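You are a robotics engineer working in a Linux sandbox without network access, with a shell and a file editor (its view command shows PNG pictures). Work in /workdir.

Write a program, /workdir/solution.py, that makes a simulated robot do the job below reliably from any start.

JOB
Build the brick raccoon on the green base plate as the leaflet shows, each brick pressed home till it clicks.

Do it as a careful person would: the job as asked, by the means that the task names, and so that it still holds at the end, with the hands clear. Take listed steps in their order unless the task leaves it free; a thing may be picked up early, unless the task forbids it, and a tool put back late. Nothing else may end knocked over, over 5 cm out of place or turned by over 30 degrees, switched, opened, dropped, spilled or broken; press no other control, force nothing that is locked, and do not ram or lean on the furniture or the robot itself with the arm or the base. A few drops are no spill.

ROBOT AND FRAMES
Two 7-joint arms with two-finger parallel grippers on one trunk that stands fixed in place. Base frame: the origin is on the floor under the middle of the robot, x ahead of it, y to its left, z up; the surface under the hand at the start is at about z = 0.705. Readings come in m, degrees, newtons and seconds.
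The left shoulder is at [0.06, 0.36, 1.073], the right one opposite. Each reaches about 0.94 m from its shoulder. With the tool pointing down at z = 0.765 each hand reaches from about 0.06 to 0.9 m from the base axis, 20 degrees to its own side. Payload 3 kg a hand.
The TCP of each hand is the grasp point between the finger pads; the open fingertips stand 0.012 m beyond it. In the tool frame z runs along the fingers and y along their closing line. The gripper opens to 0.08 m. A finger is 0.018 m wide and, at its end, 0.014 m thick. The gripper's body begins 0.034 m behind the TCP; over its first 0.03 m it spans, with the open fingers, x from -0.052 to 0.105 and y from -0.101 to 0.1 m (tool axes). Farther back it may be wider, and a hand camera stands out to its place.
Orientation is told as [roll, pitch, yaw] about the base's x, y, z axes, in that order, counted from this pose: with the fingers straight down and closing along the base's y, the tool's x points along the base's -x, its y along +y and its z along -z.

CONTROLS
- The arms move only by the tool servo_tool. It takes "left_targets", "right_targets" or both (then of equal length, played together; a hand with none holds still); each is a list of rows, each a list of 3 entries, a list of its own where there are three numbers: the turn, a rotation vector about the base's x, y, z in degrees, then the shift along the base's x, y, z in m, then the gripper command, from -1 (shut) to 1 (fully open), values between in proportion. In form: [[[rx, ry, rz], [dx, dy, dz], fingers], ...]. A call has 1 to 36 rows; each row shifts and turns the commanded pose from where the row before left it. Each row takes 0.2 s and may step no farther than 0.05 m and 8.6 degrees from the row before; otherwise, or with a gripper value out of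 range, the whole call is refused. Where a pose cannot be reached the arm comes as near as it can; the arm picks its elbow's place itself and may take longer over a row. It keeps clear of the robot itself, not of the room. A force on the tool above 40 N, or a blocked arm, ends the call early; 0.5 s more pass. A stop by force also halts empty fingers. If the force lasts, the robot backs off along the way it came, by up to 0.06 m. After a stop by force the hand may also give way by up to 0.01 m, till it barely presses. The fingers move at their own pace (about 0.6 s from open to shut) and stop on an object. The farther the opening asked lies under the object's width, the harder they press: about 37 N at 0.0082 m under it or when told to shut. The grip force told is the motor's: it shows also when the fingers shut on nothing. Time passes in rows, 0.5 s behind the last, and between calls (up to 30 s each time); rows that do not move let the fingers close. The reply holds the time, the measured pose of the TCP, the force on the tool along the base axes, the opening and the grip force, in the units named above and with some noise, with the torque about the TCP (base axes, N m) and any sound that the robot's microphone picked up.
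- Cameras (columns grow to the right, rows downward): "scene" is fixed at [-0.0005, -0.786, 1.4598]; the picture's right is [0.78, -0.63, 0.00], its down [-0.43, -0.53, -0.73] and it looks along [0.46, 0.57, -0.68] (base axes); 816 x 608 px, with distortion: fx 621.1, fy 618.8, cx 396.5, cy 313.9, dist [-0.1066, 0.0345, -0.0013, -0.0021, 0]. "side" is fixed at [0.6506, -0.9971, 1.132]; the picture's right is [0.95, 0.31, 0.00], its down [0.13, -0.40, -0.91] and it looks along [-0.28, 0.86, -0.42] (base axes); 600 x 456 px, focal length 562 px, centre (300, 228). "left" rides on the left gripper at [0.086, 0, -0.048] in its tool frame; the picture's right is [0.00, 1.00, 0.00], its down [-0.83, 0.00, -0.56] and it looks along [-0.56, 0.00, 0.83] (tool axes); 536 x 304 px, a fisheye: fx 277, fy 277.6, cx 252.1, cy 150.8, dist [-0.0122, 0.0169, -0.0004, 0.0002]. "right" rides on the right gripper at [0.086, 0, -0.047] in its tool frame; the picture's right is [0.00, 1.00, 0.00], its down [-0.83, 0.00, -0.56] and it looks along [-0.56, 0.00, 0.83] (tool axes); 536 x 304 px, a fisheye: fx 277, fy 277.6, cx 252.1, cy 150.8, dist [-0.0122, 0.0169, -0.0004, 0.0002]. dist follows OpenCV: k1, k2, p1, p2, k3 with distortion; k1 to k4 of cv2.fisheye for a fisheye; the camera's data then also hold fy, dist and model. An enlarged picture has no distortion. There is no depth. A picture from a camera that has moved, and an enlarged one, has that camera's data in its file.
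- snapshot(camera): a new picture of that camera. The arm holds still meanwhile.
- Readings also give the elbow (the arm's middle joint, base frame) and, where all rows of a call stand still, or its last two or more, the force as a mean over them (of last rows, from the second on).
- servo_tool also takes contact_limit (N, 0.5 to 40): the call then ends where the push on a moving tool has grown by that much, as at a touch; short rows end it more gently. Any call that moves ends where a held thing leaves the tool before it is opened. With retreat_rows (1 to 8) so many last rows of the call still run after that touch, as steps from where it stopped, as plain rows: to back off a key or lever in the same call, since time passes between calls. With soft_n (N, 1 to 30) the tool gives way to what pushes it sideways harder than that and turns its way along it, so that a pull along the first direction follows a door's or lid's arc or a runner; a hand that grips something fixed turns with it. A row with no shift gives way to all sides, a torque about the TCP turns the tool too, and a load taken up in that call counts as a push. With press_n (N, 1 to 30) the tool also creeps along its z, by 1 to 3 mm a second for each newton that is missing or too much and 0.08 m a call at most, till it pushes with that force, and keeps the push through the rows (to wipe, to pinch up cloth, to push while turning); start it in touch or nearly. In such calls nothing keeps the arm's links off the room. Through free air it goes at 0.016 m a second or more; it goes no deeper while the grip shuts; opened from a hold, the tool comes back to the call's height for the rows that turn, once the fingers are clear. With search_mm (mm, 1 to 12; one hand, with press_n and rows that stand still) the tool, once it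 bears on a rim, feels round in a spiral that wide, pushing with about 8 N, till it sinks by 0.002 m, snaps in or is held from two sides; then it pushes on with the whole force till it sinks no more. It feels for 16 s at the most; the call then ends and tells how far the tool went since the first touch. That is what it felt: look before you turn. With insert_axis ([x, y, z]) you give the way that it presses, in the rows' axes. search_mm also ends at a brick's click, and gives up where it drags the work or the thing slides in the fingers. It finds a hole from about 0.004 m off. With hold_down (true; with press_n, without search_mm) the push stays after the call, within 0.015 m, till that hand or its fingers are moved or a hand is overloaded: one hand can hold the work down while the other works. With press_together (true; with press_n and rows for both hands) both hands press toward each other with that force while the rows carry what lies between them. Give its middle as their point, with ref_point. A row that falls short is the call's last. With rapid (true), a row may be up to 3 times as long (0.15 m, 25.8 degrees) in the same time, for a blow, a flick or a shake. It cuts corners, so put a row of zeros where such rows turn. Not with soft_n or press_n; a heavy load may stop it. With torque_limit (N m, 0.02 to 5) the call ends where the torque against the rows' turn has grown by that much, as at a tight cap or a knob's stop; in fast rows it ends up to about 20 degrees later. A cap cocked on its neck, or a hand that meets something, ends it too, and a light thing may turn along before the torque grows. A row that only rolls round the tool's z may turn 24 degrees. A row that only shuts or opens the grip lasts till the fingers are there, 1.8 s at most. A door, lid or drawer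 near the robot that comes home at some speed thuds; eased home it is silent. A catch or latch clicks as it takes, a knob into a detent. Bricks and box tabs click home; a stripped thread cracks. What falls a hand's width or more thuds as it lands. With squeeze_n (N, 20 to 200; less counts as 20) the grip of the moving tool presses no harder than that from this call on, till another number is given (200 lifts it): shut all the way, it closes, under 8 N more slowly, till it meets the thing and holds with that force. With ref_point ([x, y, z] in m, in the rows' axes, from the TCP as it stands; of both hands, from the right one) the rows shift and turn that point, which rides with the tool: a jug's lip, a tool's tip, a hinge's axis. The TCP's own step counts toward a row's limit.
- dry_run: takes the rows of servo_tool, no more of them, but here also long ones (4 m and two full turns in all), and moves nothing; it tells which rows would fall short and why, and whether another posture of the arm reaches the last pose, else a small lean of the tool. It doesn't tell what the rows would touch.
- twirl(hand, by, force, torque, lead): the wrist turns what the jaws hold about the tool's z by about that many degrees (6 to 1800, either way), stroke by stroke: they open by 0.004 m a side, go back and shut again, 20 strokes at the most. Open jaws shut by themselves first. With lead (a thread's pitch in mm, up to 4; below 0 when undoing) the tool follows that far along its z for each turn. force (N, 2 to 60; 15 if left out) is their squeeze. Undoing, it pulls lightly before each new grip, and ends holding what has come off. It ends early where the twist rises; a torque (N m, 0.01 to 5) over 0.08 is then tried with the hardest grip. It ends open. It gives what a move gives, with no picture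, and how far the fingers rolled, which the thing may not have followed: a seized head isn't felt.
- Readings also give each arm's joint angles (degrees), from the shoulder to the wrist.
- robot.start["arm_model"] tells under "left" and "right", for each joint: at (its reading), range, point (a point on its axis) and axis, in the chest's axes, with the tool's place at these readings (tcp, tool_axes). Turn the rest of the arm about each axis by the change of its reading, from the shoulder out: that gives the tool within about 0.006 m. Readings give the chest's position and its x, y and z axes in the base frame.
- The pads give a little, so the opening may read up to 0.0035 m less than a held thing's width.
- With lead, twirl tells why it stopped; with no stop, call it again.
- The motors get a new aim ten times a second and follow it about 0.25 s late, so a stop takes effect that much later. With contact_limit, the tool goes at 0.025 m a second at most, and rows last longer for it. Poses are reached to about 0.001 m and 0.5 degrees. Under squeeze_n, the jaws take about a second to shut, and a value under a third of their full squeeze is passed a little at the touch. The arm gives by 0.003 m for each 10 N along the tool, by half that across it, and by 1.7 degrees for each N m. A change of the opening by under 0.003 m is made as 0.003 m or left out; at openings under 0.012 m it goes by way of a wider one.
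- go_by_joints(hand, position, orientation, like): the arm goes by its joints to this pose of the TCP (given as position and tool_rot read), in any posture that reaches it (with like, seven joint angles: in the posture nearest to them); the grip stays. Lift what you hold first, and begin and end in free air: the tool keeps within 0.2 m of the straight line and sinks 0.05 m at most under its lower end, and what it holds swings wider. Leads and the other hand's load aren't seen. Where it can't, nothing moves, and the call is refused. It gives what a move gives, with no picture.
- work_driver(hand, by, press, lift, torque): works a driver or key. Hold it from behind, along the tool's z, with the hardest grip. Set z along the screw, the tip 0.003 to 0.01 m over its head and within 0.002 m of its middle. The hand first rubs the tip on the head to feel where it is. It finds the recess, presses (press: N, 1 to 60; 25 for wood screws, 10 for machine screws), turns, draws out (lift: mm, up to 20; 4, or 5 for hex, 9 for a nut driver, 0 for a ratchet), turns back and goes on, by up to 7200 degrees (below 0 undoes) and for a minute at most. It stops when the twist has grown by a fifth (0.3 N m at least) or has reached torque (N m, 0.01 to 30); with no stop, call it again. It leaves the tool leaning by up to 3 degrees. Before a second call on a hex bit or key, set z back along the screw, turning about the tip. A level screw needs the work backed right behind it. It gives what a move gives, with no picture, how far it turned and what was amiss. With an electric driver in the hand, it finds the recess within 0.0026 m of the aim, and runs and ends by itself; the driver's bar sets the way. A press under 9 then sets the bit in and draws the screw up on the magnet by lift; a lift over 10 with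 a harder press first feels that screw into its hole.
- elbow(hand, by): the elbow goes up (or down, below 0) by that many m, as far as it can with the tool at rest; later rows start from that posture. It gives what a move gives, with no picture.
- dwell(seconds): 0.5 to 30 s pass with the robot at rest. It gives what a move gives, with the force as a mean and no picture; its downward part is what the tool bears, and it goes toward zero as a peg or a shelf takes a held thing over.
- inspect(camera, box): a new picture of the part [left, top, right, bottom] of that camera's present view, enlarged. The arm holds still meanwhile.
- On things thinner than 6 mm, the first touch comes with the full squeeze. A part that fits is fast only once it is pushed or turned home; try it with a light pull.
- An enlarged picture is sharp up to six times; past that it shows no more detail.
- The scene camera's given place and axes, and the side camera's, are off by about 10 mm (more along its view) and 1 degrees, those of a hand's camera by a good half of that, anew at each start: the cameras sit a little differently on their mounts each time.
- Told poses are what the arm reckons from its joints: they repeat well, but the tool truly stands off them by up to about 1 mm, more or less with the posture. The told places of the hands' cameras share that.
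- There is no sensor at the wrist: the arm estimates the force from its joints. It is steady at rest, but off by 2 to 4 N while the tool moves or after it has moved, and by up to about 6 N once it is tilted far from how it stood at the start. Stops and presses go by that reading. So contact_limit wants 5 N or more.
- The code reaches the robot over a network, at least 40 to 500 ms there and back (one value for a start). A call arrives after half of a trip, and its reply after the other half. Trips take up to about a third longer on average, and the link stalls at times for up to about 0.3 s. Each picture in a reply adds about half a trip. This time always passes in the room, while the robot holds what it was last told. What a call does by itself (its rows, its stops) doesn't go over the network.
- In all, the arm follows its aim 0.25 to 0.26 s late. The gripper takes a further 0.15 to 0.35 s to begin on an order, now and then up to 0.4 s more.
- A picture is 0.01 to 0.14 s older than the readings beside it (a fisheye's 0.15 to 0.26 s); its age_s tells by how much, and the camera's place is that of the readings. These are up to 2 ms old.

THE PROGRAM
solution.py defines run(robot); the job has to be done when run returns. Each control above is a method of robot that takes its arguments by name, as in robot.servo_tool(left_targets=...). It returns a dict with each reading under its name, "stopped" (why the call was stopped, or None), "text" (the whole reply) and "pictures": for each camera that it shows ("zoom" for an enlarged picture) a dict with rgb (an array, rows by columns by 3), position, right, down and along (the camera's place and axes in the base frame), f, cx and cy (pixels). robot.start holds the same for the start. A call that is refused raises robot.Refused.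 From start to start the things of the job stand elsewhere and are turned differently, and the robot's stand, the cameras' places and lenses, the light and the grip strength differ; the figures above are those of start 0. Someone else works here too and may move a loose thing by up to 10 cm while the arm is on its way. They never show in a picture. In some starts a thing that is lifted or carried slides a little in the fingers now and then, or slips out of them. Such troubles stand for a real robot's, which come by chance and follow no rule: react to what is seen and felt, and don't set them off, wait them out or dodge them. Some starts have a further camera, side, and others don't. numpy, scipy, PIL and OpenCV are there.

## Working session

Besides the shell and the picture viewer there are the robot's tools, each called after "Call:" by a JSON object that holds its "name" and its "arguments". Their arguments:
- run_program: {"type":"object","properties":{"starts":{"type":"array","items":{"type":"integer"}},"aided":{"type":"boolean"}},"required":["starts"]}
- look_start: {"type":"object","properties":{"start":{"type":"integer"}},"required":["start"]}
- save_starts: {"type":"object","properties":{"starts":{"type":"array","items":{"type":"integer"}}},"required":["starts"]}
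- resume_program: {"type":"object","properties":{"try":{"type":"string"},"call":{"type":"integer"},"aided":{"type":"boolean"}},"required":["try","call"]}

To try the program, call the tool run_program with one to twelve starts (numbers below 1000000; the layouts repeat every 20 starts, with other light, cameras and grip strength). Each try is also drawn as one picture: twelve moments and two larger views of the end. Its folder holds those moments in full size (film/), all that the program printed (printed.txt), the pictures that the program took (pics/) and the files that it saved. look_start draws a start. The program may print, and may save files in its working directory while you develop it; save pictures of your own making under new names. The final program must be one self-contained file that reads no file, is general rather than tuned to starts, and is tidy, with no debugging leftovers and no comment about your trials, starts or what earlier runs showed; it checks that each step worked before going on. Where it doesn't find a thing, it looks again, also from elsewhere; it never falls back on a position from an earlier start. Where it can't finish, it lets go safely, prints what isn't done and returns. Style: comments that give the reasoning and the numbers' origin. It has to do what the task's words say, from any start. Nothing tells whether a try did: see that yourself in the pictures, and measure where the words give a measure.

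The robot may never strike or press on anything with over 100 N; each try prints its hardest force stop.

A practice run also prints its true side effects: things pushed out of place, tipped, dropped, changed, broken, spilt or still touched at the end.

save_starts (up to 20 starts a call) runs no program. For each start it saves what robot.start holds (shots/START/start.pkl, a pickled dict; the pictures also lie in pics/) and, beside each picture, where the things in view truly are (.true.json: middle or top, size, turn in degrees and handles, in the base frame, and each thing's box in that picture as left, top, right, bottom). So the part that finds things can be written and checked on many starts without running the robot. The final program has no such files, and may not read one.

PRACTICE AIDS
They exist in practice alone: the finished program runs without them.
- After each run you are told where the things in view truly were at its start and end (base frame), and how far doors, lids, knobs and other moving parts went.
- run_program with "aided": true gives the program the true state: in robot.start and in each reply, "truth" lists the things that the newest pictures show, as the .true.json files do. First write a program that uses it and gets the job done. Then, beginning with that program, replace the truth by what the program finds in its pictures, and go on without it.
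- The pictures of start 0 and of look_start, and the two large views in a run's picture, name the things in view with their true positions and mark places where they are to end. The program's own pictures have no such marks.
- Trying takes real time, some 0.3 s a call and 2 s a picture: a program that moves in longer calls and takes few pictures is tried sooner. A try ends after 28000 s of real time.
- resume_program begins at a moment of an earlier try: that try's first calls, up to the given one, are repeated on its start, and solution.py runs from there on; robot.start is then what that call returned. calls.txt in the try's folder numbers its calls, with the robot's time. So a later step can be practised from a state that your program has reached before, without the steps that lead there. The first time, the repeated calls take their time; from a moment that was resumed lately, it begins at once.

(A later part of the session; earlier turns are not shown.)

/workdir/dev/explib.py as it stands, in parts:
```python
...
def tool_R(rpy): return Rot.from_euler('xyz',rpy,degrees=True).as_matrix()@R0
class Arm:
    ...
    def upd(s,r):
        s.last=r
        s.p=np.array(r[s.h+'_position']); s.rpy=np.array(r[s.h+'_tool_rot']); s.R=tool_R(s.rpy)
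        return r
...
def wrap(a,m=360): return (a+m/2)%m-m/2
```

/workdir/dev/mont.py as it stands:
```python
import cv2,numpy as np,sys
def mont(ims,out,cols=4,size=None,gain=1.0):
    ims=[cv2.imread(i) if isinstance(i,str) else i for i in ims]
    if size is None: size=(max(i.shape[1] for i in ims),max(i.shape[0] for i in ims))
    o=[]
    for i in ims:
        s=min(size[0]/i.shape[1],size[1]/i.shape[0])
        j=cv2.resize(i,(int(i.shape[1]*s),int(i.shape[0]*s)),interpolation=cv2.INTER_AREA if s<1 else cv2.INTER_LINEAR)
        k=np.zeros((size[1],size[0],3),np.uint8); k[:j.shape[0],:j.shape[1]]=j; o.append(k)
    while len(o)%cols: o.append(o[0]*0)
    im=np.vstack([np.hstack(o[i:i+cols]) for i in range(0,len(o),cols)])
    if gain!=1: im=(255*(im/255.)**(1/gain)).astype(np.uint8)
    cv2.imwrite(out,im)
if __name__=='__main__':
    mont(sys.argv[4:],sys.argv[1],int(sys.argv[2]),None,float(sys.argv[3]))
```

View /workdir/view/m.png

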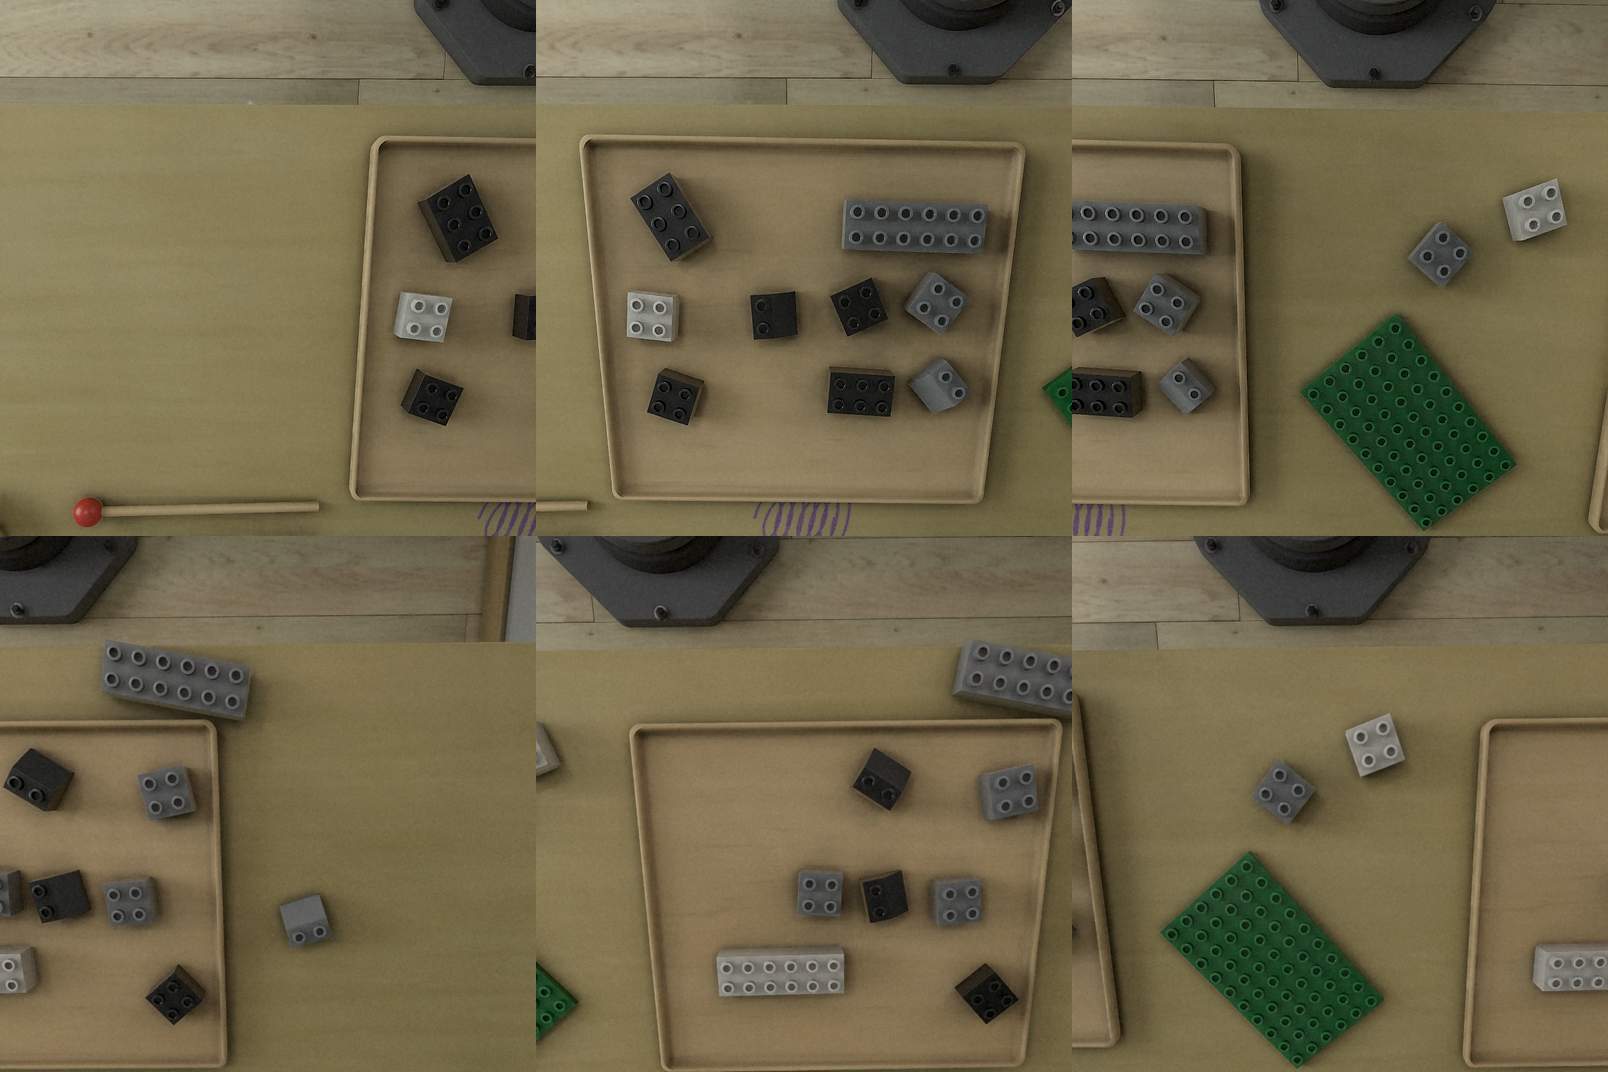

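```bash
cd /workdir; cat >> dev/explib.py <<'EOF'
def fish_px(q,lens):
    q=np.asarray(q,float); r=np.hypot(q[...,0],q[...,1]); th=np.arctan(r); k=lens['dist']
    td=th*(1+k[0]*th**2+k[1]*th**4+k[2]*th**6+k[3]*th**8); s=td/np.maximum(r,1e-9)
    return np.stack([lens['cx']+lens['f']*q[...,0]*s,lens['cy']+lens['fy']*q[...,1]*s],-1)
CAM_P=np.array([0.086,0,-0.048]); CAM_R=np.array([[0,1,0],[-0.827,0,-0.562],[-0.562,0,0.827]]).T
class Arm2(Arm):
    def __init__(s,robot,hand):
        super().__init__(robot,hand); s.cp=s.p.copy(); s.cR=s.R.copy(); s.lens=robot.start['pictures'].get(hand); s.shots=[]
    def go(s,p,rpy,g=None,step=0.04,tag='',still=1,quiet=True,**kw):
        if g is not None: s.g=g
        R=tool_R(rpy); d=np.array(p)-s.cp
        rv=Rot.from_matrix(R@s.cR.T).as_rotvec(degrees=True)
        n=int(max(1,np.ceil(np.linalg.norm(d)/step),np.ceil(np.linalg.norm(rv)/8)))
        rows=[[list(rv/n),list(d/n),s.g]]*n+[[[0,0,0],[0,0,0],s.g]]*still
        for i in range(0,len(rows),36):
            r=s.upd(s.r.servo_tool(**{s.h+'_targets':rows[i:i+36]},**kw))
            if r['stopped']: break
        s.cp=np.array(p,float); s.cR=R
        if r['stopped']: print('STOP',r['stopped']); s.cp=s.p.copy(); s.cR=s.R.copy()
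        if not quiet or np.linalg.norm(s.p-p)>0.004: print(tag,r['time'],'err',np.round((s.p-p)*1000,1),np.round(s.rpy-rpy,1))
        return r
    def look(s,P,rad,tag=''):
        c=s.p+s.R@CAM_P; q=(s.R@CAM_R).T@(np.array(P)-c); h=rad/q[2]; q=q[:2]/q[2]
        a=fish_px([[q[0]-h,q[1]],[q[0]+h,q[1]],q],s.lens)
        y=np.clip(a[:2,1].mean(),6,298)
        box=[max(0,a[0,0]),y-5,min(536,a[1,0]),y+5]
        r=s.r.inspect(camera=s.h,box=[int(round(b)) for b in box])
        p=dict(r['pictures']['zoom']); p.update(tcp=s.p.copy(),rpy=s.rpy.copy(),hand=s.h,tag=tag,box=box,truth=r.get('truth'),joints=s.last[s.h+'_joint angles']); s.shots.append(p)
        return p
    def aim(s,P,dist,yaw,pitch,roll=0,**kw):
        R=tool_R([roll,pitch,yaw]); c=np.array(P)-dist*(R@CAM_R)[:,2]
        return s.go(c-R@CAM_P,[roll,pitch,yaw],**kw)
EOF
cat > dev/e4.py <<'EOF'
def run(robot):
    np.set_printoptions(precision=4,suppress=True)
    t0=time.time()
    A=Arm2(robot,'right'); L=Arm2(robot,'left')
    T=robot.start['truth']; pl=np.array(T[0]['centre'])
    L.go([0.45,0.45,1.03],[0,0,0])
    for a,sg in ((A,-1),(L,1)):
        for yaw,pitch,roll,d in ((0,0,0,.24),(-50,0,0,.2),(50,0,0,.2),(0,25,0,.22),(0,-15,0,.24),(20,10,20,.22),(-20,10,-20,.22)):
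            a.aim(pl,d,yaw,pitch,roll,quiet=False,still=0)
            for i in range(3):
                r=a.upd(robot.dwell(seconds=0.5)); print('    ',r['time'],np.round((a.p-a.cp)*1000,1),np.round(a.rpy-[roll,pitch,yaw],1))
            a.look(pl,0.1,'plate')
        a.look(pl,0.03,'platezoom')
        if a is A: a.go([0.45,sg*0.45,1.03],[0,0,0])
    for k in (10,11):
        b=T[k]; c=np.array(b['centre'])
        L.go([c[0],c[1],0.9],[0,0,0])
        for yaw in (-90,-45,0,45,90):
            y=wrap(b['yaw'],90)+yaw
            L.go(c+[0,0,0.035],[0,0,y],still=3); L.look(c,0.028,b['name'])
        L.go([c[0],c[1],0.9],[0,0,0])
    pickle.dump(A.shots+L.shots,open('shots.pkl','wb'))
    print('real',time.time()-t0)
EOF
cat dev/explib.py dev/e4.py > solution.py
```

```text
(no output)
```

Call:
{"name": "run_program", "arguments": {"starts": [3], "aided": true}}

```text
start 3: the program ran to its end; ended at 141 s after 98 calls; force stops 0; side effects: none; picture: runs/008_start3/film.png
truly, at the start (base frame, m): green base plate middle [0.691, -0.015, 0.71], turned -140.0 degrees; black two-by-three brick middle [0.66, -0.249, 0.722], turned 86.0 degrees; black two-by-three brick middle [0.536, -0.382, 0.722], turned 31.0 degrees; grey two-by-two brick middle [0.629, 0.271, 0.722], turned 87.0 degrees; grey two-by-six brick middle [0.541, -0.216, 0.722], turned 88.0 degrees; black two-by-two brick middle [0.713, 0.402, 0.722], turned -49.0 degrees; grey two-by-two brick middle [0.559, 0.405, 0.722], turned 12.0 degrees; white two-by-two brick middle [0.603, -0.4, 0.722], turned 83.0 degrees; grey two-by-two brick middle [0.593, -0.196, 0.722], turned -34.0 degrees; grey two-by-two brick middle [0.557, -0.001, 0.717], turned 51.0 degrees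; grey two-by-two sloped brick middle [0.654, 0.504, 0.717], turned -163.0 degrees; white two-by-two brick middle [0.527, 0.064, 0.717], turned 20.0 degrees; grey two-by-two sloped brick middle [0.656, -0.189, 0.722], turned -50.0 degrees; black two-by-two sloped brick middle [0.602, -0.312, 0.722], turned 93.0 degrees; white two-by-six brick middle [0.692, 0.241, 0.722], turned -89.0 degrees; black two-by-two brick middle [0.664, -0.388, 0.722], turned -110.0 degrees
truly, at the end (base frame, m): green base plate middle [0.691, -0.015, 0.71], turned -140.0 degrees; black two-by-three brick middle [0.66, -0.249, 0.722], turned 86.0 degrees; black two-by-three brick middle [0.536, -0.382, 0.722], turned 31.0 degrees; grey two-by-two brick middle [0.629, 0.271, 0.722], turned 87.0 degrees; grey two-by-six brick middle [0.541, -0.216, 0.722], turned 88.0 degrees; black two-by-two brick middle [0.713, 0.402, 0.722], turned -49.0 degrees; grey two-by-two brick middle [0.559, 0.405, 0.722], turned 12.0 degrees; white two-by-two brick middle [0.603, -0.4, 0.722], turned 83.0 degrees; grey two-by-two brick middle [0.593, -0.196, 0.722], turned -34.0 degrees; grey two-by-two brick middle [0.557, -0.001, 0.717], turned 51.0 degrees; grey two-by-two sloped brick middle [0.654, 0.504, 0.717], turned -163.0 degrees; white two-by-two brick middle [0.527, 0.064, 0.717], turned 20.0 degrees; grey two-by-two sloped brick middle [0.656, -0.189, 0.722], turned -50.0 degrees; black two-by-two sloped brick middle [0.602, -0.312, 0.722], turned 93.0 degrees; white two-by-six brick middle [0.692, 0.241, 0.722], turned -89.0 degrees; black two-by-two brick middle [0.664, -0.388, 0.722], turned -110.0 degrees
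 err [-6.8 -3.  -2.9] [-3.6 -3.3  7.3]
     31.6 [-6.5 -3.2 -3.1] [-3.7 -3.1  7.3]
     32.8 [-6.5 -3.1 -3.1] [-3.7 -3.1  7.3]
     34.0 [-6.5 -3.2 -3.1] [-3.7 -3.1  7.3]
 36.0 err [-7.2 -2.2 -2.5] [-0.8 -5.6  5.7]
     37.2 [-6.5 -2.7 -2.7] [-1.  -5.7  5.5]
     38.4 [-6.5 -2.7 -2.6] [-1.  -5.7  5.5]
     39.6 [-6.5 -2.7 -2.6] [-1.  -5.7  5.5]
 42.5 err [-7.1 -8.3 -2.3] [ 1.9 -0.5 10. ]
     43.6 [-7.1 -8.4 -2.7] [ 1.9 -0.4 10. ]
     44.9 [-7.1 -8.4 -2.8] [ 1.9 -0.4 10. ]
     46.1 [-7.1 -8.4 -2.8] [ 1.9 -0.4 10. ]
 51.4 err [-8.2 -8.3 -3.5] [-0.1 -3.7  9.2]
 54.9 err [-0.   0.3 -0.5] [0.2 0.1 0. ]
     56.1 [-0.2  0.8 -0.3] [0. 0. 0.]
     57.4 [-0.2  0.8 -0.4] [0. 0. 0.]
     58.6 [-0.2  0.8 -0.4] [0. 0. 0.]
 61.0 err [ 0.4 -0.4  0.7] [ 0.2  0.  -0.3]
     62.2 [ 0.3 -0.   0.6] [0.2 0.  0. ]
     63.4 [ 0.3 -0.   0.5] [0.2 0.  0. ]
     64.6 [ 0.3 -0.   0.5] [0.2 0.  0. ]
 68.2 err [-0.7  0.4  0.6] [-0.1  0.   0. ]
     69.4 [-0.2  0.7  0.3] [-0.2  0.  -0.2]
     70.7 [-0.2  0.7  0.4] [-0.2  0.  -0.2]
     71.8 [-0.2  0.7  0.4] [-0.2  0.  -0.2]
 74.5 err [-10.2  -3.5  -4.4] [ 1.8 -5.6 11.5]
     75.7 [-10.1  -3.8  -4.3] [ 1.8 -5.6 11.6]
     76.9 [-10.1  -3.8  -4.3] [ 1.8 -5.6 11.6]
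     78.1 [-10.1  -3.8  -4.3] [ 1.8 -5.6 11.6]
 80.6 err [-9.7 -2.9 -4.2] [-6.1 -5.  12. ]
     81.8 [-9.8 -3.4 -4.6] [-5.9 -4.8 11.9]
     83.0 [-9.8 -3.4 -4.6] [-5.9 -4.8 11.9]
     84.2 [-9.8 -3.4 -4.6] [-5.9 -4.8 11.9]
 86.3 err [-15.6  -0.1  -4.5] [-3.3 -9.7  7.1]
     87.5 [-15.2  -0.2  -4.4] [-3.4 -9.8  7.1]
     88.7 [-15.3  -0.2  -4.4] [-3.4 -9.8  7.1]
     89.9 [-15.2  -0.2  -4.4] [-3.4 -9.8  7.1]
 92.6 err [-15.5  -0.3  -3.8] [-2.3 -3.1 12.1]
     93.8 [-15.5  -1.   -3.9] [-2.3 -3.  12.1]
     95.0 [-15.5  -1.   -3.9] [-2.3 -3.  12.1]
     96.2 [-15.5  -1.   -3.9] [-2.3 -3.  12.1]
 100.2 err [-15.8  -0.9  -3.5] [-4.5 -6.6 10.2]
 103.5 err [-15.7  -1.1  -3.6] [-4.8 -6.9 10.4]
 106.3 err [-15.8  -1.3  -3.7] [-4.8 -6.7 10.4]
 109.2 err [-15.9  -1.   -3.8] [-4.6 -6.7 10.1]
 112.0 err [-15.5  -0.9  -3.6] [-4.8 -6.4 10.3]
 114.8 err [-15.3  -1.5  -3.9] [-4.5 -6.7 10.3]
 118.9 err [-15.6  -0.8  -3.8] [-4.5 -6.8 10.1]
 122.4 err [-15.8  -1.4  -3.9] [-4.7 -6.6 10.3]
 125.5 err [-16.1  -1.2  -2.7] [-4.4 -6.8 10.3]
 128.3 err [-15.4  -1.2  -3. ] [-4.6 -6.9 10.2]
 131.2 err [-15.6  -1.6  -2.5] [-4.7 -6.6 10.3]
 134.0 err [-15.8  -1.7  -2.9] [-4.8 -6.5 10.4]
 136.8 err [-15.8  -1.   -3. ] [-4.6 -6.5 10. ]
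 140.9 err [-15.9  -1.2  -2. ] [-4.7 -6.7 10.3]
real 116.5569634437561
```

```bash
cd /workdir; d=$(ls -d runs/* | tail -1); head -30 $d/printed.txt | cut -c1-220;  python3 dev/mont.py view/m.png 3 1.2 $(ls $d/pics/*zoom.png | tail -12)
```

```text
 4.4 err [0.7 1.4 0. ] [-0.2  0.1 -0.1]
     5.6 [-0.2  0.5  0.3] [ 0.   0.1 -0.1]
     6.8 [-0.2  0.5  0.3] [ 0.   0.1 -0.1]
     8.0 [-0.2  0.5  0.3] [ 0.   0.1 -0.1]
 10.5 err [ 0.7  0.5 -0.4] [-0.1  0.2  0. ]
     11.7 [ 0.6  0.8 -0.1] [0.  0.2 0.2]
     12.9 [ 0.6  0.7 -0.1] [0.  0.2 0.2]
     14.1 [ 0.6  0.7 -0.1] [0.  0.2 0.2]
 17.7 err [0.9 0.3 0. ] [-0.3  0.   0.2]
     18.9 [ 0.8  0.7 -0.1] [-0.2  0.  -0.1]
     20.1 [ 0.8  0.7 -0.1] [-0.2  0.  -0.1]
     21.4 [ 0.8  0.7 -0.1] [-0.2  0.  -0.1]
 24.1 err [-6.4 -2.6 -2.8] [ 1.2 -3.6  7.5]
     25.3 [-6.3 -2.5 -2.8] [ 1.3 -3.7  7.5]
     26.5 [-6.4 -2.5 -2.8] [ 1.3 -3.7  7.5]
     27.7 [-6.4 -2.5 -2.8] [ 1.3 -3.7  7.5]
 30.4 err [-6.8 -3.  -2.9] [-3.6 -3.3  7.3]
     31.6 [-6.5 -3.2 -3.1] [-3.7 -3.1  7.3]
     32.8 [-6.5 -3.1 -3.1] [-3.7 -3.1  7.3]
     34.0 [-6.5 -3.2 -3.1] [-3.7 -3.1  7.3]
 36.0 err [-7.2 -2.2 -2.5] [-0.8 -5.6  5.7]
     37.2 [-6.5 -2.7 -2.7] [-1.  -5.7  5.5]
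     38.4 [-6.5 -2.7 -2.6] [-1.  -5.7  5.5]
     39.6 [-6.5 -2.7 -2.6] [-1.  -5.7  5.5]
 42.5 err [-7.1 -8.3 -2.3] [ 1.9 -0.5 10. ]
     43.6 [-7.1 -8.4 -2.7] [ 1.9 -0.4 10. ]
     44.9 [-7.1 -8.4 -2.8] [ 1.9 -0.4 10. ]
     46.1 [-7.1 -8.4 -2.8] [ 1.9 -0.4 10. ]
 51.4 err [-8.2 -8.3 -3.5] [-0.1 -3.7  9.2]
 54.9 err [-0.   0.3 -0.5] [0.2 0.1 0. ]
```

View /workdir/view/m.png

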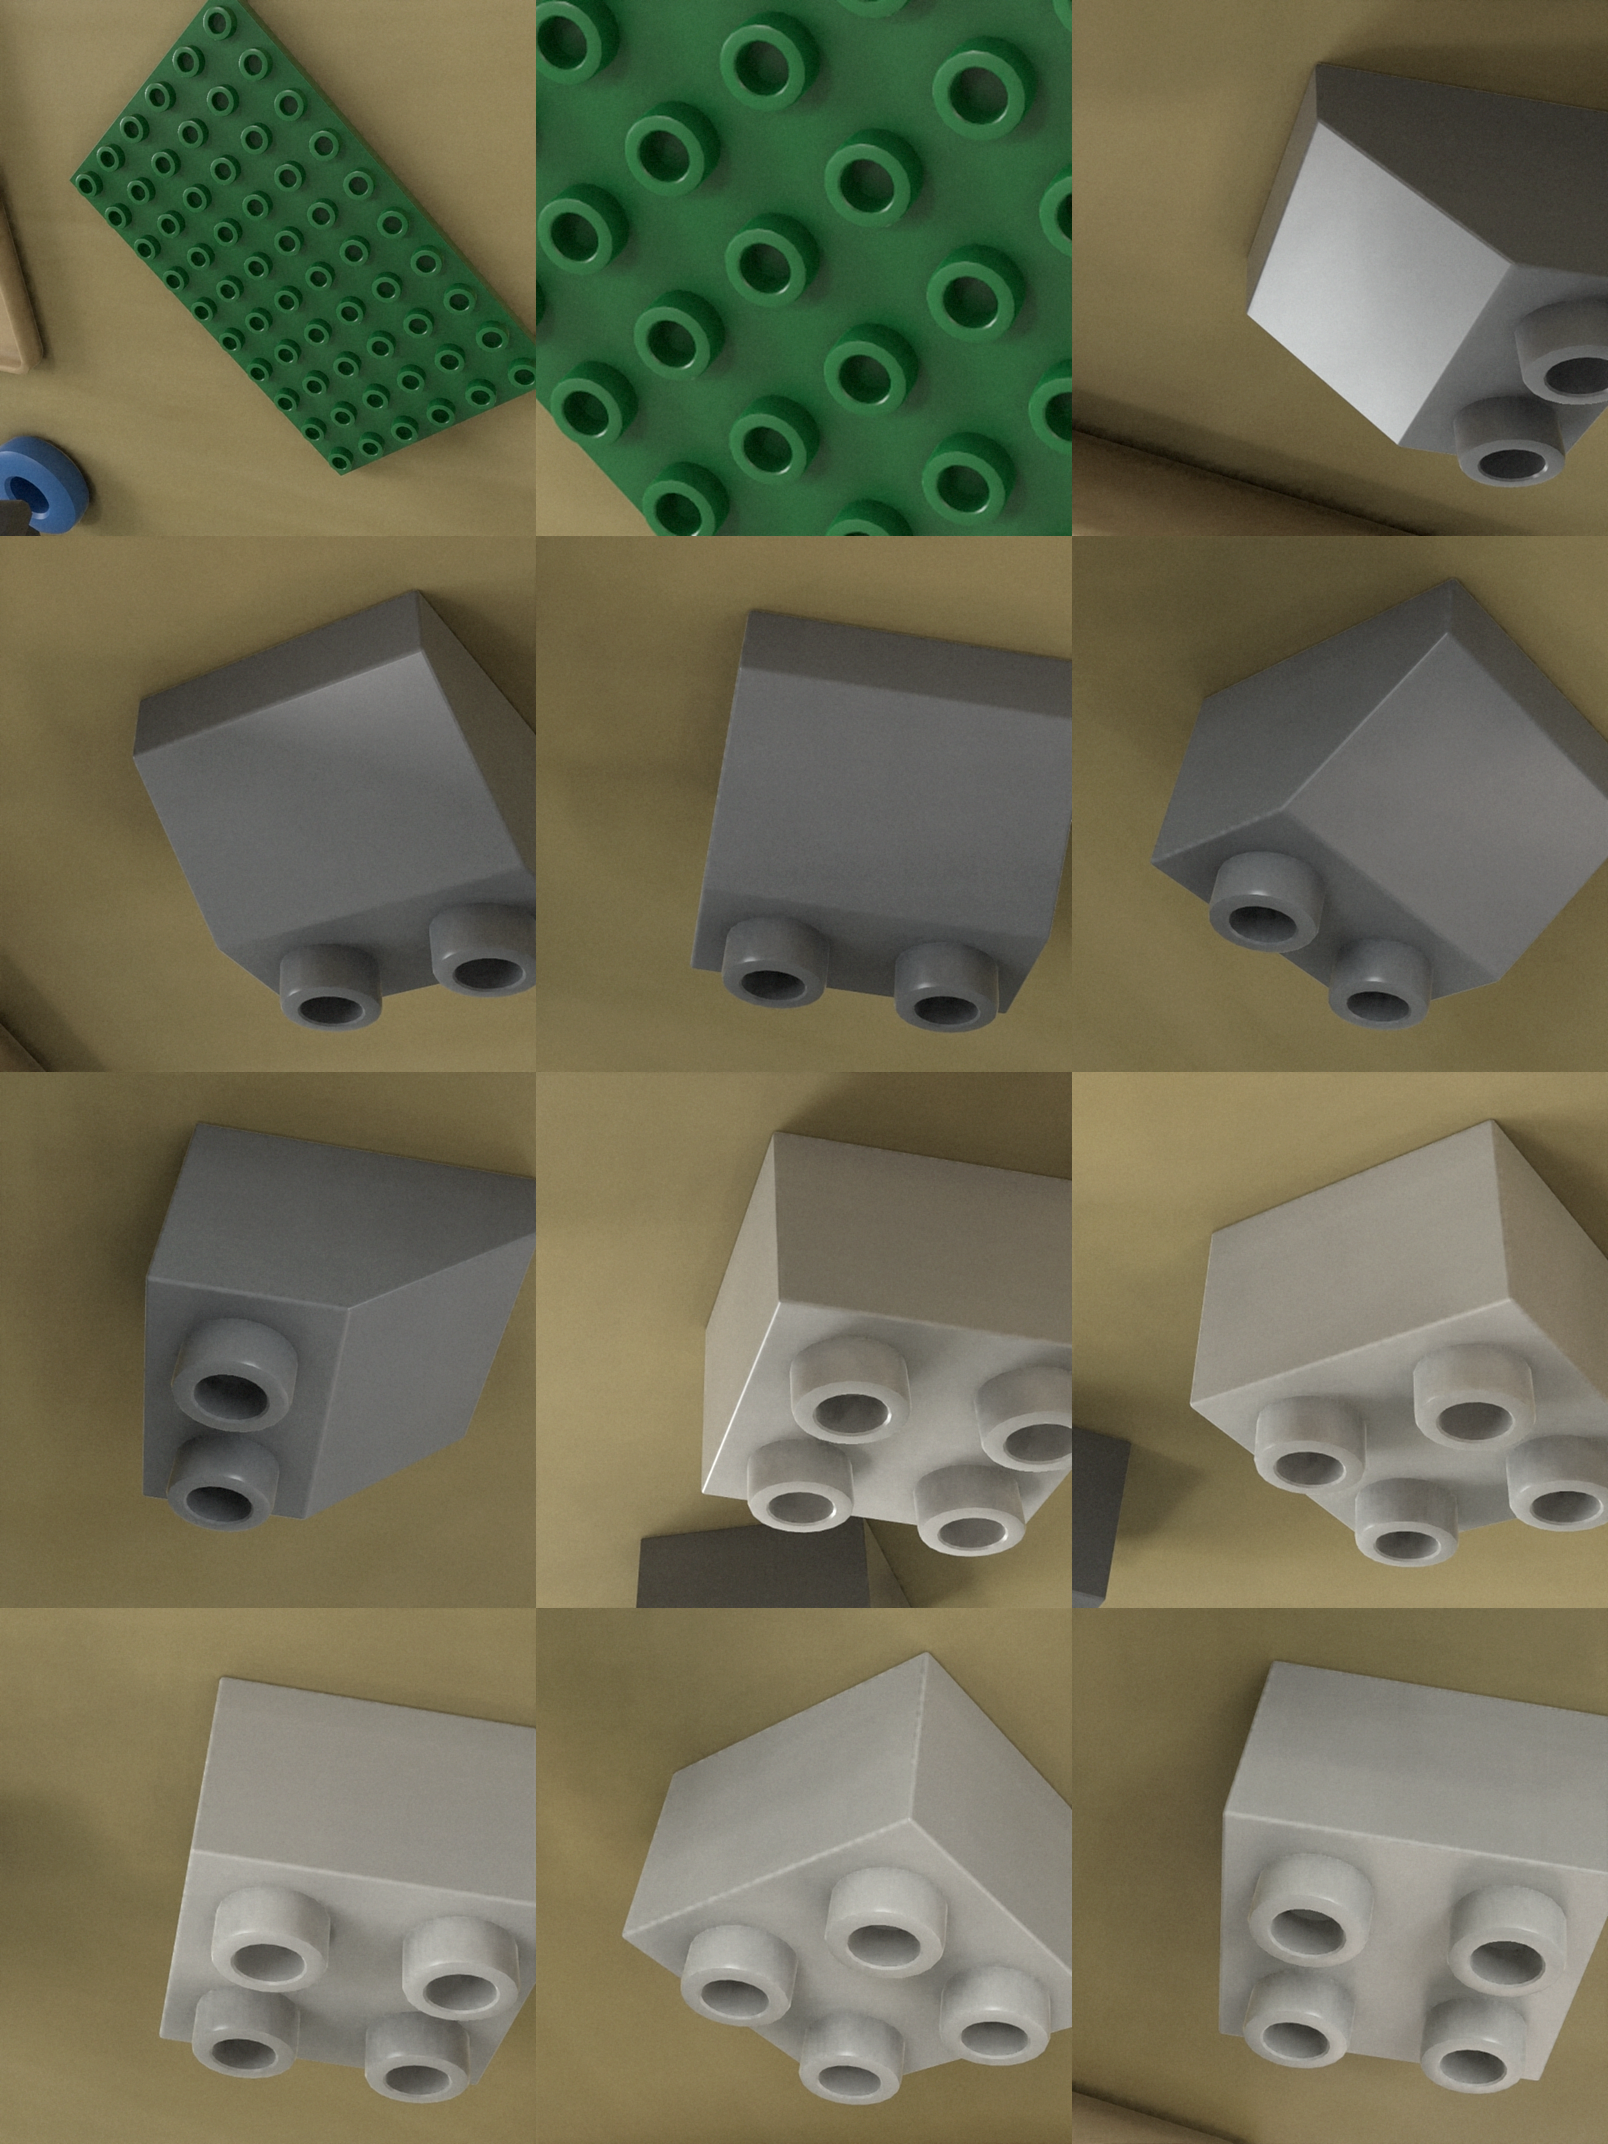

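```bash
mkdir -p /workdir/src; cd /workdir; cat > src/10_geometry.py <<'EOF'
import itertools

import cv2
import numpy as np
from scipy.optimize import least_squares
from scipy.spatial.transform import Rotation

MM = 0.001
UP = np.array([0.0, 0.0, 1.0])

# Sizes of the bricks, measured in enlarged pictures against the 16 mm stud pitch.
PITCH = 16 * MM
HEIGHT = 19.2 * MM
PLATE_HEIGHT = 6.4 * MM
PLAY = 0.1 * MM
STUD_HEIGHT = 4.4 * MM
STUD_RADIUS = 4.7 * MM
HOLE_RADIUS = 3.0 * MM
SLOPE_LIP = 6.0 * MM
SLOPE_RIDGE = 0.0 * MM


def turn(axis, degrees):
    """Rotation matrix about a unit axis."""
    return cv2.Rodrigues(np.asarray(axis, float) * np.radians(degrees))[0]


def pose(place=(0, 0, 0), axes=None, yaw=0.0):
    """4 x 4 pose from a place and either its axes or a turn about the vertical."""
    T = np.eye(4)
    T[:3, :3] = turn(UP, yaw) if axes is None else axes
    T[:3, 3] = place
    return T


def inverse(T):
    return pose(-T[:3, :3].T @ T[:3, 3], T[:3, :3].T)


def carry(T, points):
    """Points of a frame, told in the frame's parent."""
    return np.asarray(points, float) @ T[:3, :3].T + T[:3, 3]


def turn_vector(R):
    """Rotation vector in degrees."""
    return Rotation.from_matrix(R).as_rotvec(degrees=True)


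def norm(v):
    return float(np.linalg.norm(v))


def unit(v):
    return v / np.maximum(np.linalg.norm(v, axis=-1, keepdims=True), 1e-12)


def yaw_of(T):
    return float(np.degrees(np.arctan2(T[1, 0], T[0, 0])))


def wrap(angle, period=360.0):
    return (angle + period / 2) % period - period / 2


class Solid:
    """A convex prism (an x-z outline drawn out along y) with studs on top."""

    def __init__(self, outline, y_from, y_to, studs=()):
        n = len(outline)
        self.corners = np.array([(x, y, z) for y in (y_from, y_to) for x, z in outline])
        sides = np.roll(outline, -1, 0) - np.array(outline)
        normals = unit(np.array([(dz, 0, -dx) for dx, dz in sides]))
        self.normals = np.vstack([normals, [(0, -1, 0), (0, 1, 0)]])
        self.offsets = (self.corners @ self.normals.T).max(0)
        # Each edge: its two corners and the two faces that meet there.
        self.edges = [(i + k * n, (i + 1) % n + k * n, i, n + k) for k in (0, 1) for i in range(n)]
        self.edges += [(i, i + n, i, (i - 1) % n) for i in range(n)]
        self.studs = np.array(studs, float).reshape(-1, 3)
        self.low, self.high = self.corners.min(0), self.corners.max(0)
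        self.middle = (self.low + self.high) / 2
        ring = STUD_RADIUS * np.array([(np.cos(a), np.sin(a), 0) for a in np.arange(8) * np.pi / 4])
        self.hull = np.vstack([self.corners] + [stud + ring for stud in self.studs])

    def hides(self, points, eye, margin):
        """Which points (own frame) the solid, grown by margin, hides from the eye."""
        rays = eye - points
        gap = self.offsets + margin - points @ self.normals.T
        rate = rays @ self.normals.T
        at = gap / np.where(np.abs(rate) < 1e-12, 1e-12, rate)
        enter = np.where(rate <= -1e-12, at, 0).max(1).clip(0)
        hidden = enter < np.where(rate > -1e-12, at, 1).min(1)
        if len(self.studs):
            top = self.studs[0, 2] - 0.2 * MM
            rise = np.where(np.abs(rays[:, 2]) < 1e-9, 1e-9, rays[:, 2])
            ends = np.sort([(top - STUD_HEIGHT - points[:, 2]) / rise, (top - points[:, 2]) / rise], 0).clip(0, 1)
            apart = self.studs[None, :, :2] - points[:, None, :2]
            flat = rays[:, None, :2]
            at = (apart * flat).sum(2) / np.maximum((flat ** 2).sum(2), 1e-12)
            at = at.clip(ends[0][:, None], ends[1][:, None])
            near = ((apart - at[..., None] * flat) ** 2).sum(2) < (STUD_RADIUS + 0.7 * MM) ** 2
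            hidden |= near.any(1) & (ends[1] > ends[0])
        return hidden


def block(low, high):
    return Solid([(low[0], low[2]), (high[0], low[2]), (high[0], high[2]), (low[0], high[2])], low[1], high[1])


def brick_solid(length, width, height=None, sloped=False):
    """A brick with its origin in the middle of its underside; a slope falls toward +x."""
    height = height or HEIGHT
    a, b = length * PITCH / 2 - PLAY, width * PITCH / 2 - PLAY
    roof = [(a, SLOPE_LIP), (SLOPE_RIDGE, height)] if sloped else [(a, height)]
    studs = [((i - (length - 1) / 2) * PITCH, (j - (width - 1) / 2) * PITCH, height + STUD_HEIGHT)
             for i in range(1 if sloped else length) for j in range(width)]
    return Solid([(-a, 0), (a, 0)] + roof + [(-a, height)], -b, b, studs)


def make_shapes():
    return {"2x2": brick_solid(2, 2), "2x3": brick_solid(3, 2), "2x6": brick_solid(6, 2),
            "slope": brick_solid(2, 2, sloped=True), "plate": brick_solid(10, 6, PLATE_HEIGHT)}


SHAPES = make_shapes()
EOF
cat > src/20_vision.py <<'EOF'


# The hand camera's place and axes on the tool, as told; each start's own error is calibrated.
CAMERA_MOUNT = pose((0.086, 0, -0.0475), unit(np.array([[0, 1, 0], [-0.827, 0, -0.562], [-0.562, 0, 0.827]])).T)


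class View:
    """An enlarged (so undistorted) picture with the pose of its camera."""

    def __init__(self, picture, correction=None):
        axes = np.array([picture["right"], picture["down"], picture["along"]], float).T
        u, _, vt = np.linalg.svd(axes)
        self.told = pose(picture["position"], u @ vt)
        self.pose = self.told if correction is None else self.told @ correction
        self.f = picture["f"]
        self.centre = np.array([picture["cx"], picture["cy"]]) - 0.5    # pixel middles are whole numbers
        self.rgb = picture["rgb"].astype(np.float32)

    @property
    def eye(self):
        return self.pose[:3, 3]

    def project(self, points):
        q = (np.asarray(points) - self.eye) @ self.pose[:3, :3]
        return self.centre + self.f * q[..., :2] / np.maximum(q[..., 2:], 1e-3)

    def on_level(self, pixels, z):
        """Where the pixels' rays meet the level plane at height z."""
        q = (np.asarray(pixels, float) - self.centre) / self.f
        rays = np.concatenate([q, np.ones_like(q[..., :1])], -1) @ self.pose[:3, :3].T
        return self.eye + rays * (z - self.eye[2]) / np.minimum(rays[..., 2:], -0.05)

    def pixel_size(self, point):
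        return max((point - self.eye) @ self.pose[:3, 2], 0.02) / self.f

    def shows(self, pixels, margin=0):
        size = np.array(self.rgb.shape[1::-1])
        return ((pixels >= margin) & (pixels <= size - 1 - margin)).all(-1)

    def sample(self, image, pixels):
        """Values of an image of this view at any array of pixels."""
        grid = np.ascontiguousarray(pixels, np.float32)
        flat = grid.reshape(len(grid), -1, 2)
        values = cv2.remap(image, flat, None, cv2.INTER_LINEAR, borderMode=cv2.BORDER_REPLICATE)
        return values.reshape(grid.shape[:-1] + image.shape[2:])

    def coarse(self, factor):
        """The same view with pixels so many times as large."""
        small = object.__new__(View)
        small.__dict__.update(self.__dict__)
        side = int(round(len(self.rgb) / max(factor, 1.0)))
        scale = side / len(self.rgb)
        small.rgb = cv2.resize(self.rgb, (side, side), interpolation=cv2.INTER_AREA)
        small.f, small.centre = self.f * scale, (self.centre + 0.5) * scale - 0.5
        return small


class Model:
    """Solids that are fixed to each other, as points on their edges and on the rims of their stud holes."""

    def __init__(self, parts, spacing=2.5 * MM, rim_points=12):
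        self.parts = parts
        rows = []
        for index, (solid, T) in enumerate(parts):
            R = T[:3, :3]
            for i, j, face_a, face_b in solid.edges:
                start, along = solid.corners[i], solid.corners[j] - solid.corners[i]
                n = max(1, int(norm(along) / spacing))
                faces = R @ solid.normals[face_a], R @ solid.normals[face_b]
                rows += [(carry(T, start + along * (k + 1) / (n + 1)), R @ unit(along), *faces, index, -1)
                         for k in range(n)]
            for number, stud in enumerate(solid.studs):
                for a in np.arange(rim_points) * 2 * np.pi / rim_points:
                    point = stud + HOLE_RADIUS * np.array([np.cos(a), np.sin(a), 0])
                    rows.append((carry(T, point), R @ (-np.sin(a), np.cos(a), 0), R[:, 2], R[:, 2], index, number))
        columns = [np.array(column) for column in zip(*rows)]
        buried = np.zeros(len(rows), bool)
        for index, (solid, T) in enumerate(parts):
            depth = (carry(inverse(T), columns[0]) @ solid.normals.T - solid.offsets).max(1)
            buried |= (depth < -0.5 * MM) & (columns[4] != index)
        self.points, self.tangents, self.face_a, self.face_b, self.part, self.stud = (c[~buried] for c in columns)
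        self.hull = np.vstack([carry(T, solid.hull) for solid, T in parts])
        self.middle = (self.hull.min(0) + self.hull.max(0)) / 2

    def seen(self, T, view, blockers=()):
        """Indices of the points that the view shows with the model at pose T."""
        eye = carry(inverse(T), view.eye)
        sight = unit(eye - self.points)
        facing = np.stack([(sight * self.face_a).sum(1), (sight * self.face_b).sum(1)])
        # A face seen under less than 7 degrees has its edges too near together to tell apart.
        keep = (facing.max(0) > np.where(self.stud < 0, 0.12, 0.3))
        keep = np.flatnonzero(keep & view.shows(view.project(carry(T, self.points)), 4))
        others = [(solid, inverse(T) @ place, 1.0 * MM) for solid, place in blockers]
        for solid, place, margin in [(s, p, -0.05 * MM) for s, p in self.parts] + others:
            back = inverse(place)
            lifted = self.points[keep] + 0.3 * MM * sight[keep]
            keep = keep[~solid.hides(carry(back, lifted), carry(back, eye), margin)]
        return keep

    def trace(self, T, view, keep):
        """Places, pixels and picture normals of these points; on a hole's rim the normal points outward."""
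        points = carry(T, self.points[keep])
        pixels = view.project(points)
        along = unit(view.project(points + 0.2 * MM * self.tangents[keep] @ T[:3, :3].T) - pixels)
        return points, pixels, np.stack([-along[:, 1], along[:, 0]], 1)


MODELS = {name: Model([(solid, np.eye(4))]) for name, solid in SHAPES.items()}


def edge_profiles(view, pixels, normals, holes, half, length):
    """How edge-like the picture is (0 to 1) at each pixel's step along the normals, from -half to half.

    Each profile is a mean over `length` pixels along the edge, which lifts black-on-black edges out of the
    grain. The contrast is taken against the root of the brightness, as the grain grows that way too.
    """
    across = np.arange(-half - 2, half + 3)[None, :, None, None] * normals[:, None, None]
    tangents = np.stack([normals[:, 1], -normals[:, 0]], 1) * np.where(holes, 0.45, 1.0)[:, None]
    along = np.linspace(-length / 2, length / 2, 7)[None, None, :, None] * tangents[:, None, None]
    line = view.sample(view.rgb, pixels[:, None, None] + across + along).mean(2)
    slope = (2 * (line[:, 3:-1] - line[:, 1:-3]) + line[:, 4:] - line[:, :-4]) / 3
    contrast = np.where(holes[:, None], slope.mean(2).clip(0), np.sqrt((slope ** 2).mean(2)))
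    return contrast / np.sqrt(line[:, 2:-2].mean(2) + 8)


def strongest_edges(profiles):
    """The three highest peaks of each profile: their offsets in pixels and their strengths (0 to 1)."""
    before, middle, after = profiles[:, :-2], profiles[:, 1:-1], profiles[:, 2:]
    peaks = np.where((middle > before) & (middle >= after), middle, 0)
    shift = 0.5 * (after - before) / np.maximum(2 * middle - before - after, 1e-6)
    offsets = np.arange(middle.shape[1]) - middle.shape[1] // 2 + shift.clip(-0.5, 0.5)
    best = np.argsort(-peaks, 1)[:, :3]
    height = np.take_along_axis(peaks, best, 1)
    return np.take_along_axis(offsets, best, 1), height ** 2 / (height ** 2 + EDGE_CONTRAST ** 2)


EDGE_CONTRAST = 0.8     # about three times what the grain alone gives in edge_profiles


class Fit:
    """A model's pose after fitting, with how well the pictures bear each point out (0 to 1)."""

    def __init__(self, model, T, index, support):
        self.pose, self.support = T, support
        self.part, self.stud = model.part[index], model.stud[index]
        self.quality = float(support.mean()) if len(support) else 0.0

    def of(self, chosen):
        return float(self.support[chosen].mean()) if chosen.any() else 0.0


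def fit_model(model, start, views, freedom, axes=np.eye(3), reach=1.5 * MM, blockers=()):
    """Move the model from `start` till its edges lie on those of the pictures.

    freedom: how far it may be off along (m) and about (degrees) the given axes. Each point is drawn to
    the edges near it, in a window that narrows from `reach` to about a pixel.
    """
    spread = np.concatenate([freedom[:3], np.radians(freedom[3:])])
    pivot, total, T = carry(start, model.middle), np.zeros(6), start
    index, support = np.zeros(0, int), np.zeros(0)
    for window in (reach, reach / 2, reach / 4, 0):
        blocks = []
        for view in views:
            size = view.pixel_size(pivot)
            if window and window < size:
                continue
            view = view.coarse(window / size / 5)
            size = view.pixel_size(pivot)
            keep = model.seen(T, view, blockers)
            if len(keep) < 8:
                continue
            points, pixels, normals = model.trace(T, view, keep)
            half = int(max(window, 0.5 * MM) / size) + 3
            profiles = edge_profiles(view, pixels, normals, model.stud[keep] >= 0, half, max(2.5 * MM / size, 4))
            offsets, strengths = strongest_edges(profiles)
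            moves = [np.tile(a, (len(points), 1)) for a in axes.T] + [np.cross(a, points - pivot) for a in axes.T]
            slopes = np.stack([((view.project(points + 1e-5 * m) - pixels) * normals).sum(1) / 1e-5 for m in moves], 1)
            blocks.append((keep, offsets * size, strengths, slopes * size, np.full(len(keep), max(size, 0.15 * MM))))
        if not blocks:
            continue
        index, offsets, strengths, slopes, grain = (np.concatenate(b) for b in zip(*blocks))
        step = np.zeros(6)
        for share in (0.7, 0.6, 0.5, 0.4, 0.3, 0.25):
            width = np.maximum(window * share, grain)[:, None]
            pull = strengths * np.exp(-0.5 * ((offsets - (slopes @ step)[:, None]) / width) ** 2)
            target = (pull ** 2 * offsets).sum(1) / np.maximum((pull ** 2).sum(1), 1e-12)
            # Neighbouring points err together, so each counts for a ninth of a measurement.
            weight = pull.max(1) / (3 * grain) ** 2
            normal = slopes.T @ (slopes * weight[:, None]) + np.diag(spread ** -2.0)
            step = np.linalg.solve(normal, slopes.T @ (weight * target) - total / spread ** 2)
        total = total + step
        R = cv2.Rodrigues(axes @ total[3:])[0]
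        T = pose(pivot + axes @ total[:3] - R @ pivot, R) @ start
        miss = (offsets - (slopes @ step)[:, None]) / np.maximum(1.2 * grain, 0.3 * MM)[:, None]
        support = (strengths * np.exp(-0.5 * miss ** 2)).max(1)
    return Fit(model, T, index, support)
EOF
cat > dev/dv.py <<'EOF'
import sys,glob,pickle,json,time
sys.path.insert(0,'/workdir/dev')
def load(upto=99):
    src=''.join(open(f).read() for f in sorted(glob.glob('/workdir/src/*.py')) if int(f.split('/')[-1][:2])<=upto)
    open('/tmp/_sol.py','w').write(src)
    return compile(src,'/tmp/_sol.py','exec')
exec(load())
from mont import mont
np.set_printoptions(precision=4,suppress=True,linewidth=160)
def canvas(view,scale=1,gain=1.4):
    im=(255*(view.rgb[...,::-1].clip(0,255)/255)**(1/gain)).astype(np.uint8).copy()
    return cv2.resize(im,None,fx=scale,fy=scale,interpolation=cv2.INTER_CUBIC) if scale!=1 else im
def draw(im,view,model,T,col=(0,0,255),blockers=(),scale=1):
    k=model.seen(T,view,blockers); px=view.project(carry(T,model.points[k]))
    for p in px: cv2.circle(im,tuple(int(v) for v in np.round(((p+.5)*scale-.5)*16)),int(12*scale**.5),col,-1,cv2.LINE_AA,4)
    return im
def loadpic(path):
    p=json.load(open(path.replace('.png','.json'))); p['rgb']=cv2.imread(path)[...,::-1].copy(); return p
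EOF
cat > dev/t1.py <<'EOF'
from dv import *
S=pickle.load(open('/workdir/runs/008_start3/shots.pkl','rb'))
T0=pose((0.691,-0.015,0.705),yaw=-140)
ims=[]
for s in S:
    if s['tag']!='plate': continue
    v=View(s)
    t=time.time()
    best=None
    for dx in (-4,0,4):
      for dy in (-4,0,4):
        f=fit_model(MODELS['plate'],pose((dx*MM,dy*MM,0))@T0,[v],[.005,.005,.005,1,1,2],reach=3*MM)
        if best is None or f.quality>best.quality: best=f
    f=fit_model(MODELS['plate'],best.pose,[v],[.005,.005,.005,1,1,2],reach=1*MM)
    s['T']=f.pose
    print(s['hand'],f.pose[:3,3],turn_vector(f.pose[:3,:3]@T0[:3,:3].T),round(f.quality,2),round(f.of(f.stud<0),2),len(f.support),round((time.time()-t)/10,2))
    ims.append(draw(canvas(v),v,MODELS['plate'],f.pose))
pickle.dump(S,open('/tmp/S.pkl','wb'))
mont(ims[:3],'/workdir/view/m.png',3)
EOF
cd dev; python3 t1.py
```

```text
right [ 0.6825 -0.0178  0.7144] [-0.4945 -0.0295 -0.2147] 0.82 0.83 939 0.07
right [ 0.6872 -0.0103  0.7083] [ 2.502  -0.4533  0.6641] 0.35 0.59 956 0.07
right [ 0.6864 -0.0228  0.7147] [-0.2389 -0.2827 -0.2714] 0.83 0.91 905 0.07
right [ 0.687  -0.0182  0.7171] [-0.3824 -0.0208 -0.0612] 0.86 0.92 905 0.06
right [ 0.6799 -0.0186  0.7116] [-0.3351 -0.0469 -0.3237] 0.78 0.73 960 0.07
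right [ 0.6859 -0.0233  0.714 ] [-0.4068 -0.0552 -0.2023] 0.83 0.86 913 0.05
right [ 0.6864 -0.0131  0.7122] [ 0.3776 -1.8765  0.1922] 0.46 0.5 953 0.07
left [ 0.6871 -0.0079  0.7045] [ 0.2273 -1.1895  0.9512] 0.34 0.52 940 0.07
left [ 0.6947 -0.0109  0.7066] [-2.6144 -0.6278  0.3642] 0.32 0.48 959 0.07
left [ 0.6834 -0.0141  0.7106] [ 0.9011 -1.2084  1.0554] 0.43 0.43 934 0.06
left [ 0.6867 -0.009   0.7157] [ 0.0449 -0.2385  0.8409] 0.85 0.93 900 0.05
left [ 0.6894 -0.0202  0.7068] [-0.4818 -0.4225  0.672 ] 0.41 0.31 964 0.05
left [ 0.6836 -0.0147  0.7124] [-2.7676  1.4468  0.4255] 0.41 0.66 923 0.05
left [ 0.695  -0.0145  0.7081] [-0.4254  0.7137  0.6301] 0.3 0.33 957 0.08
```

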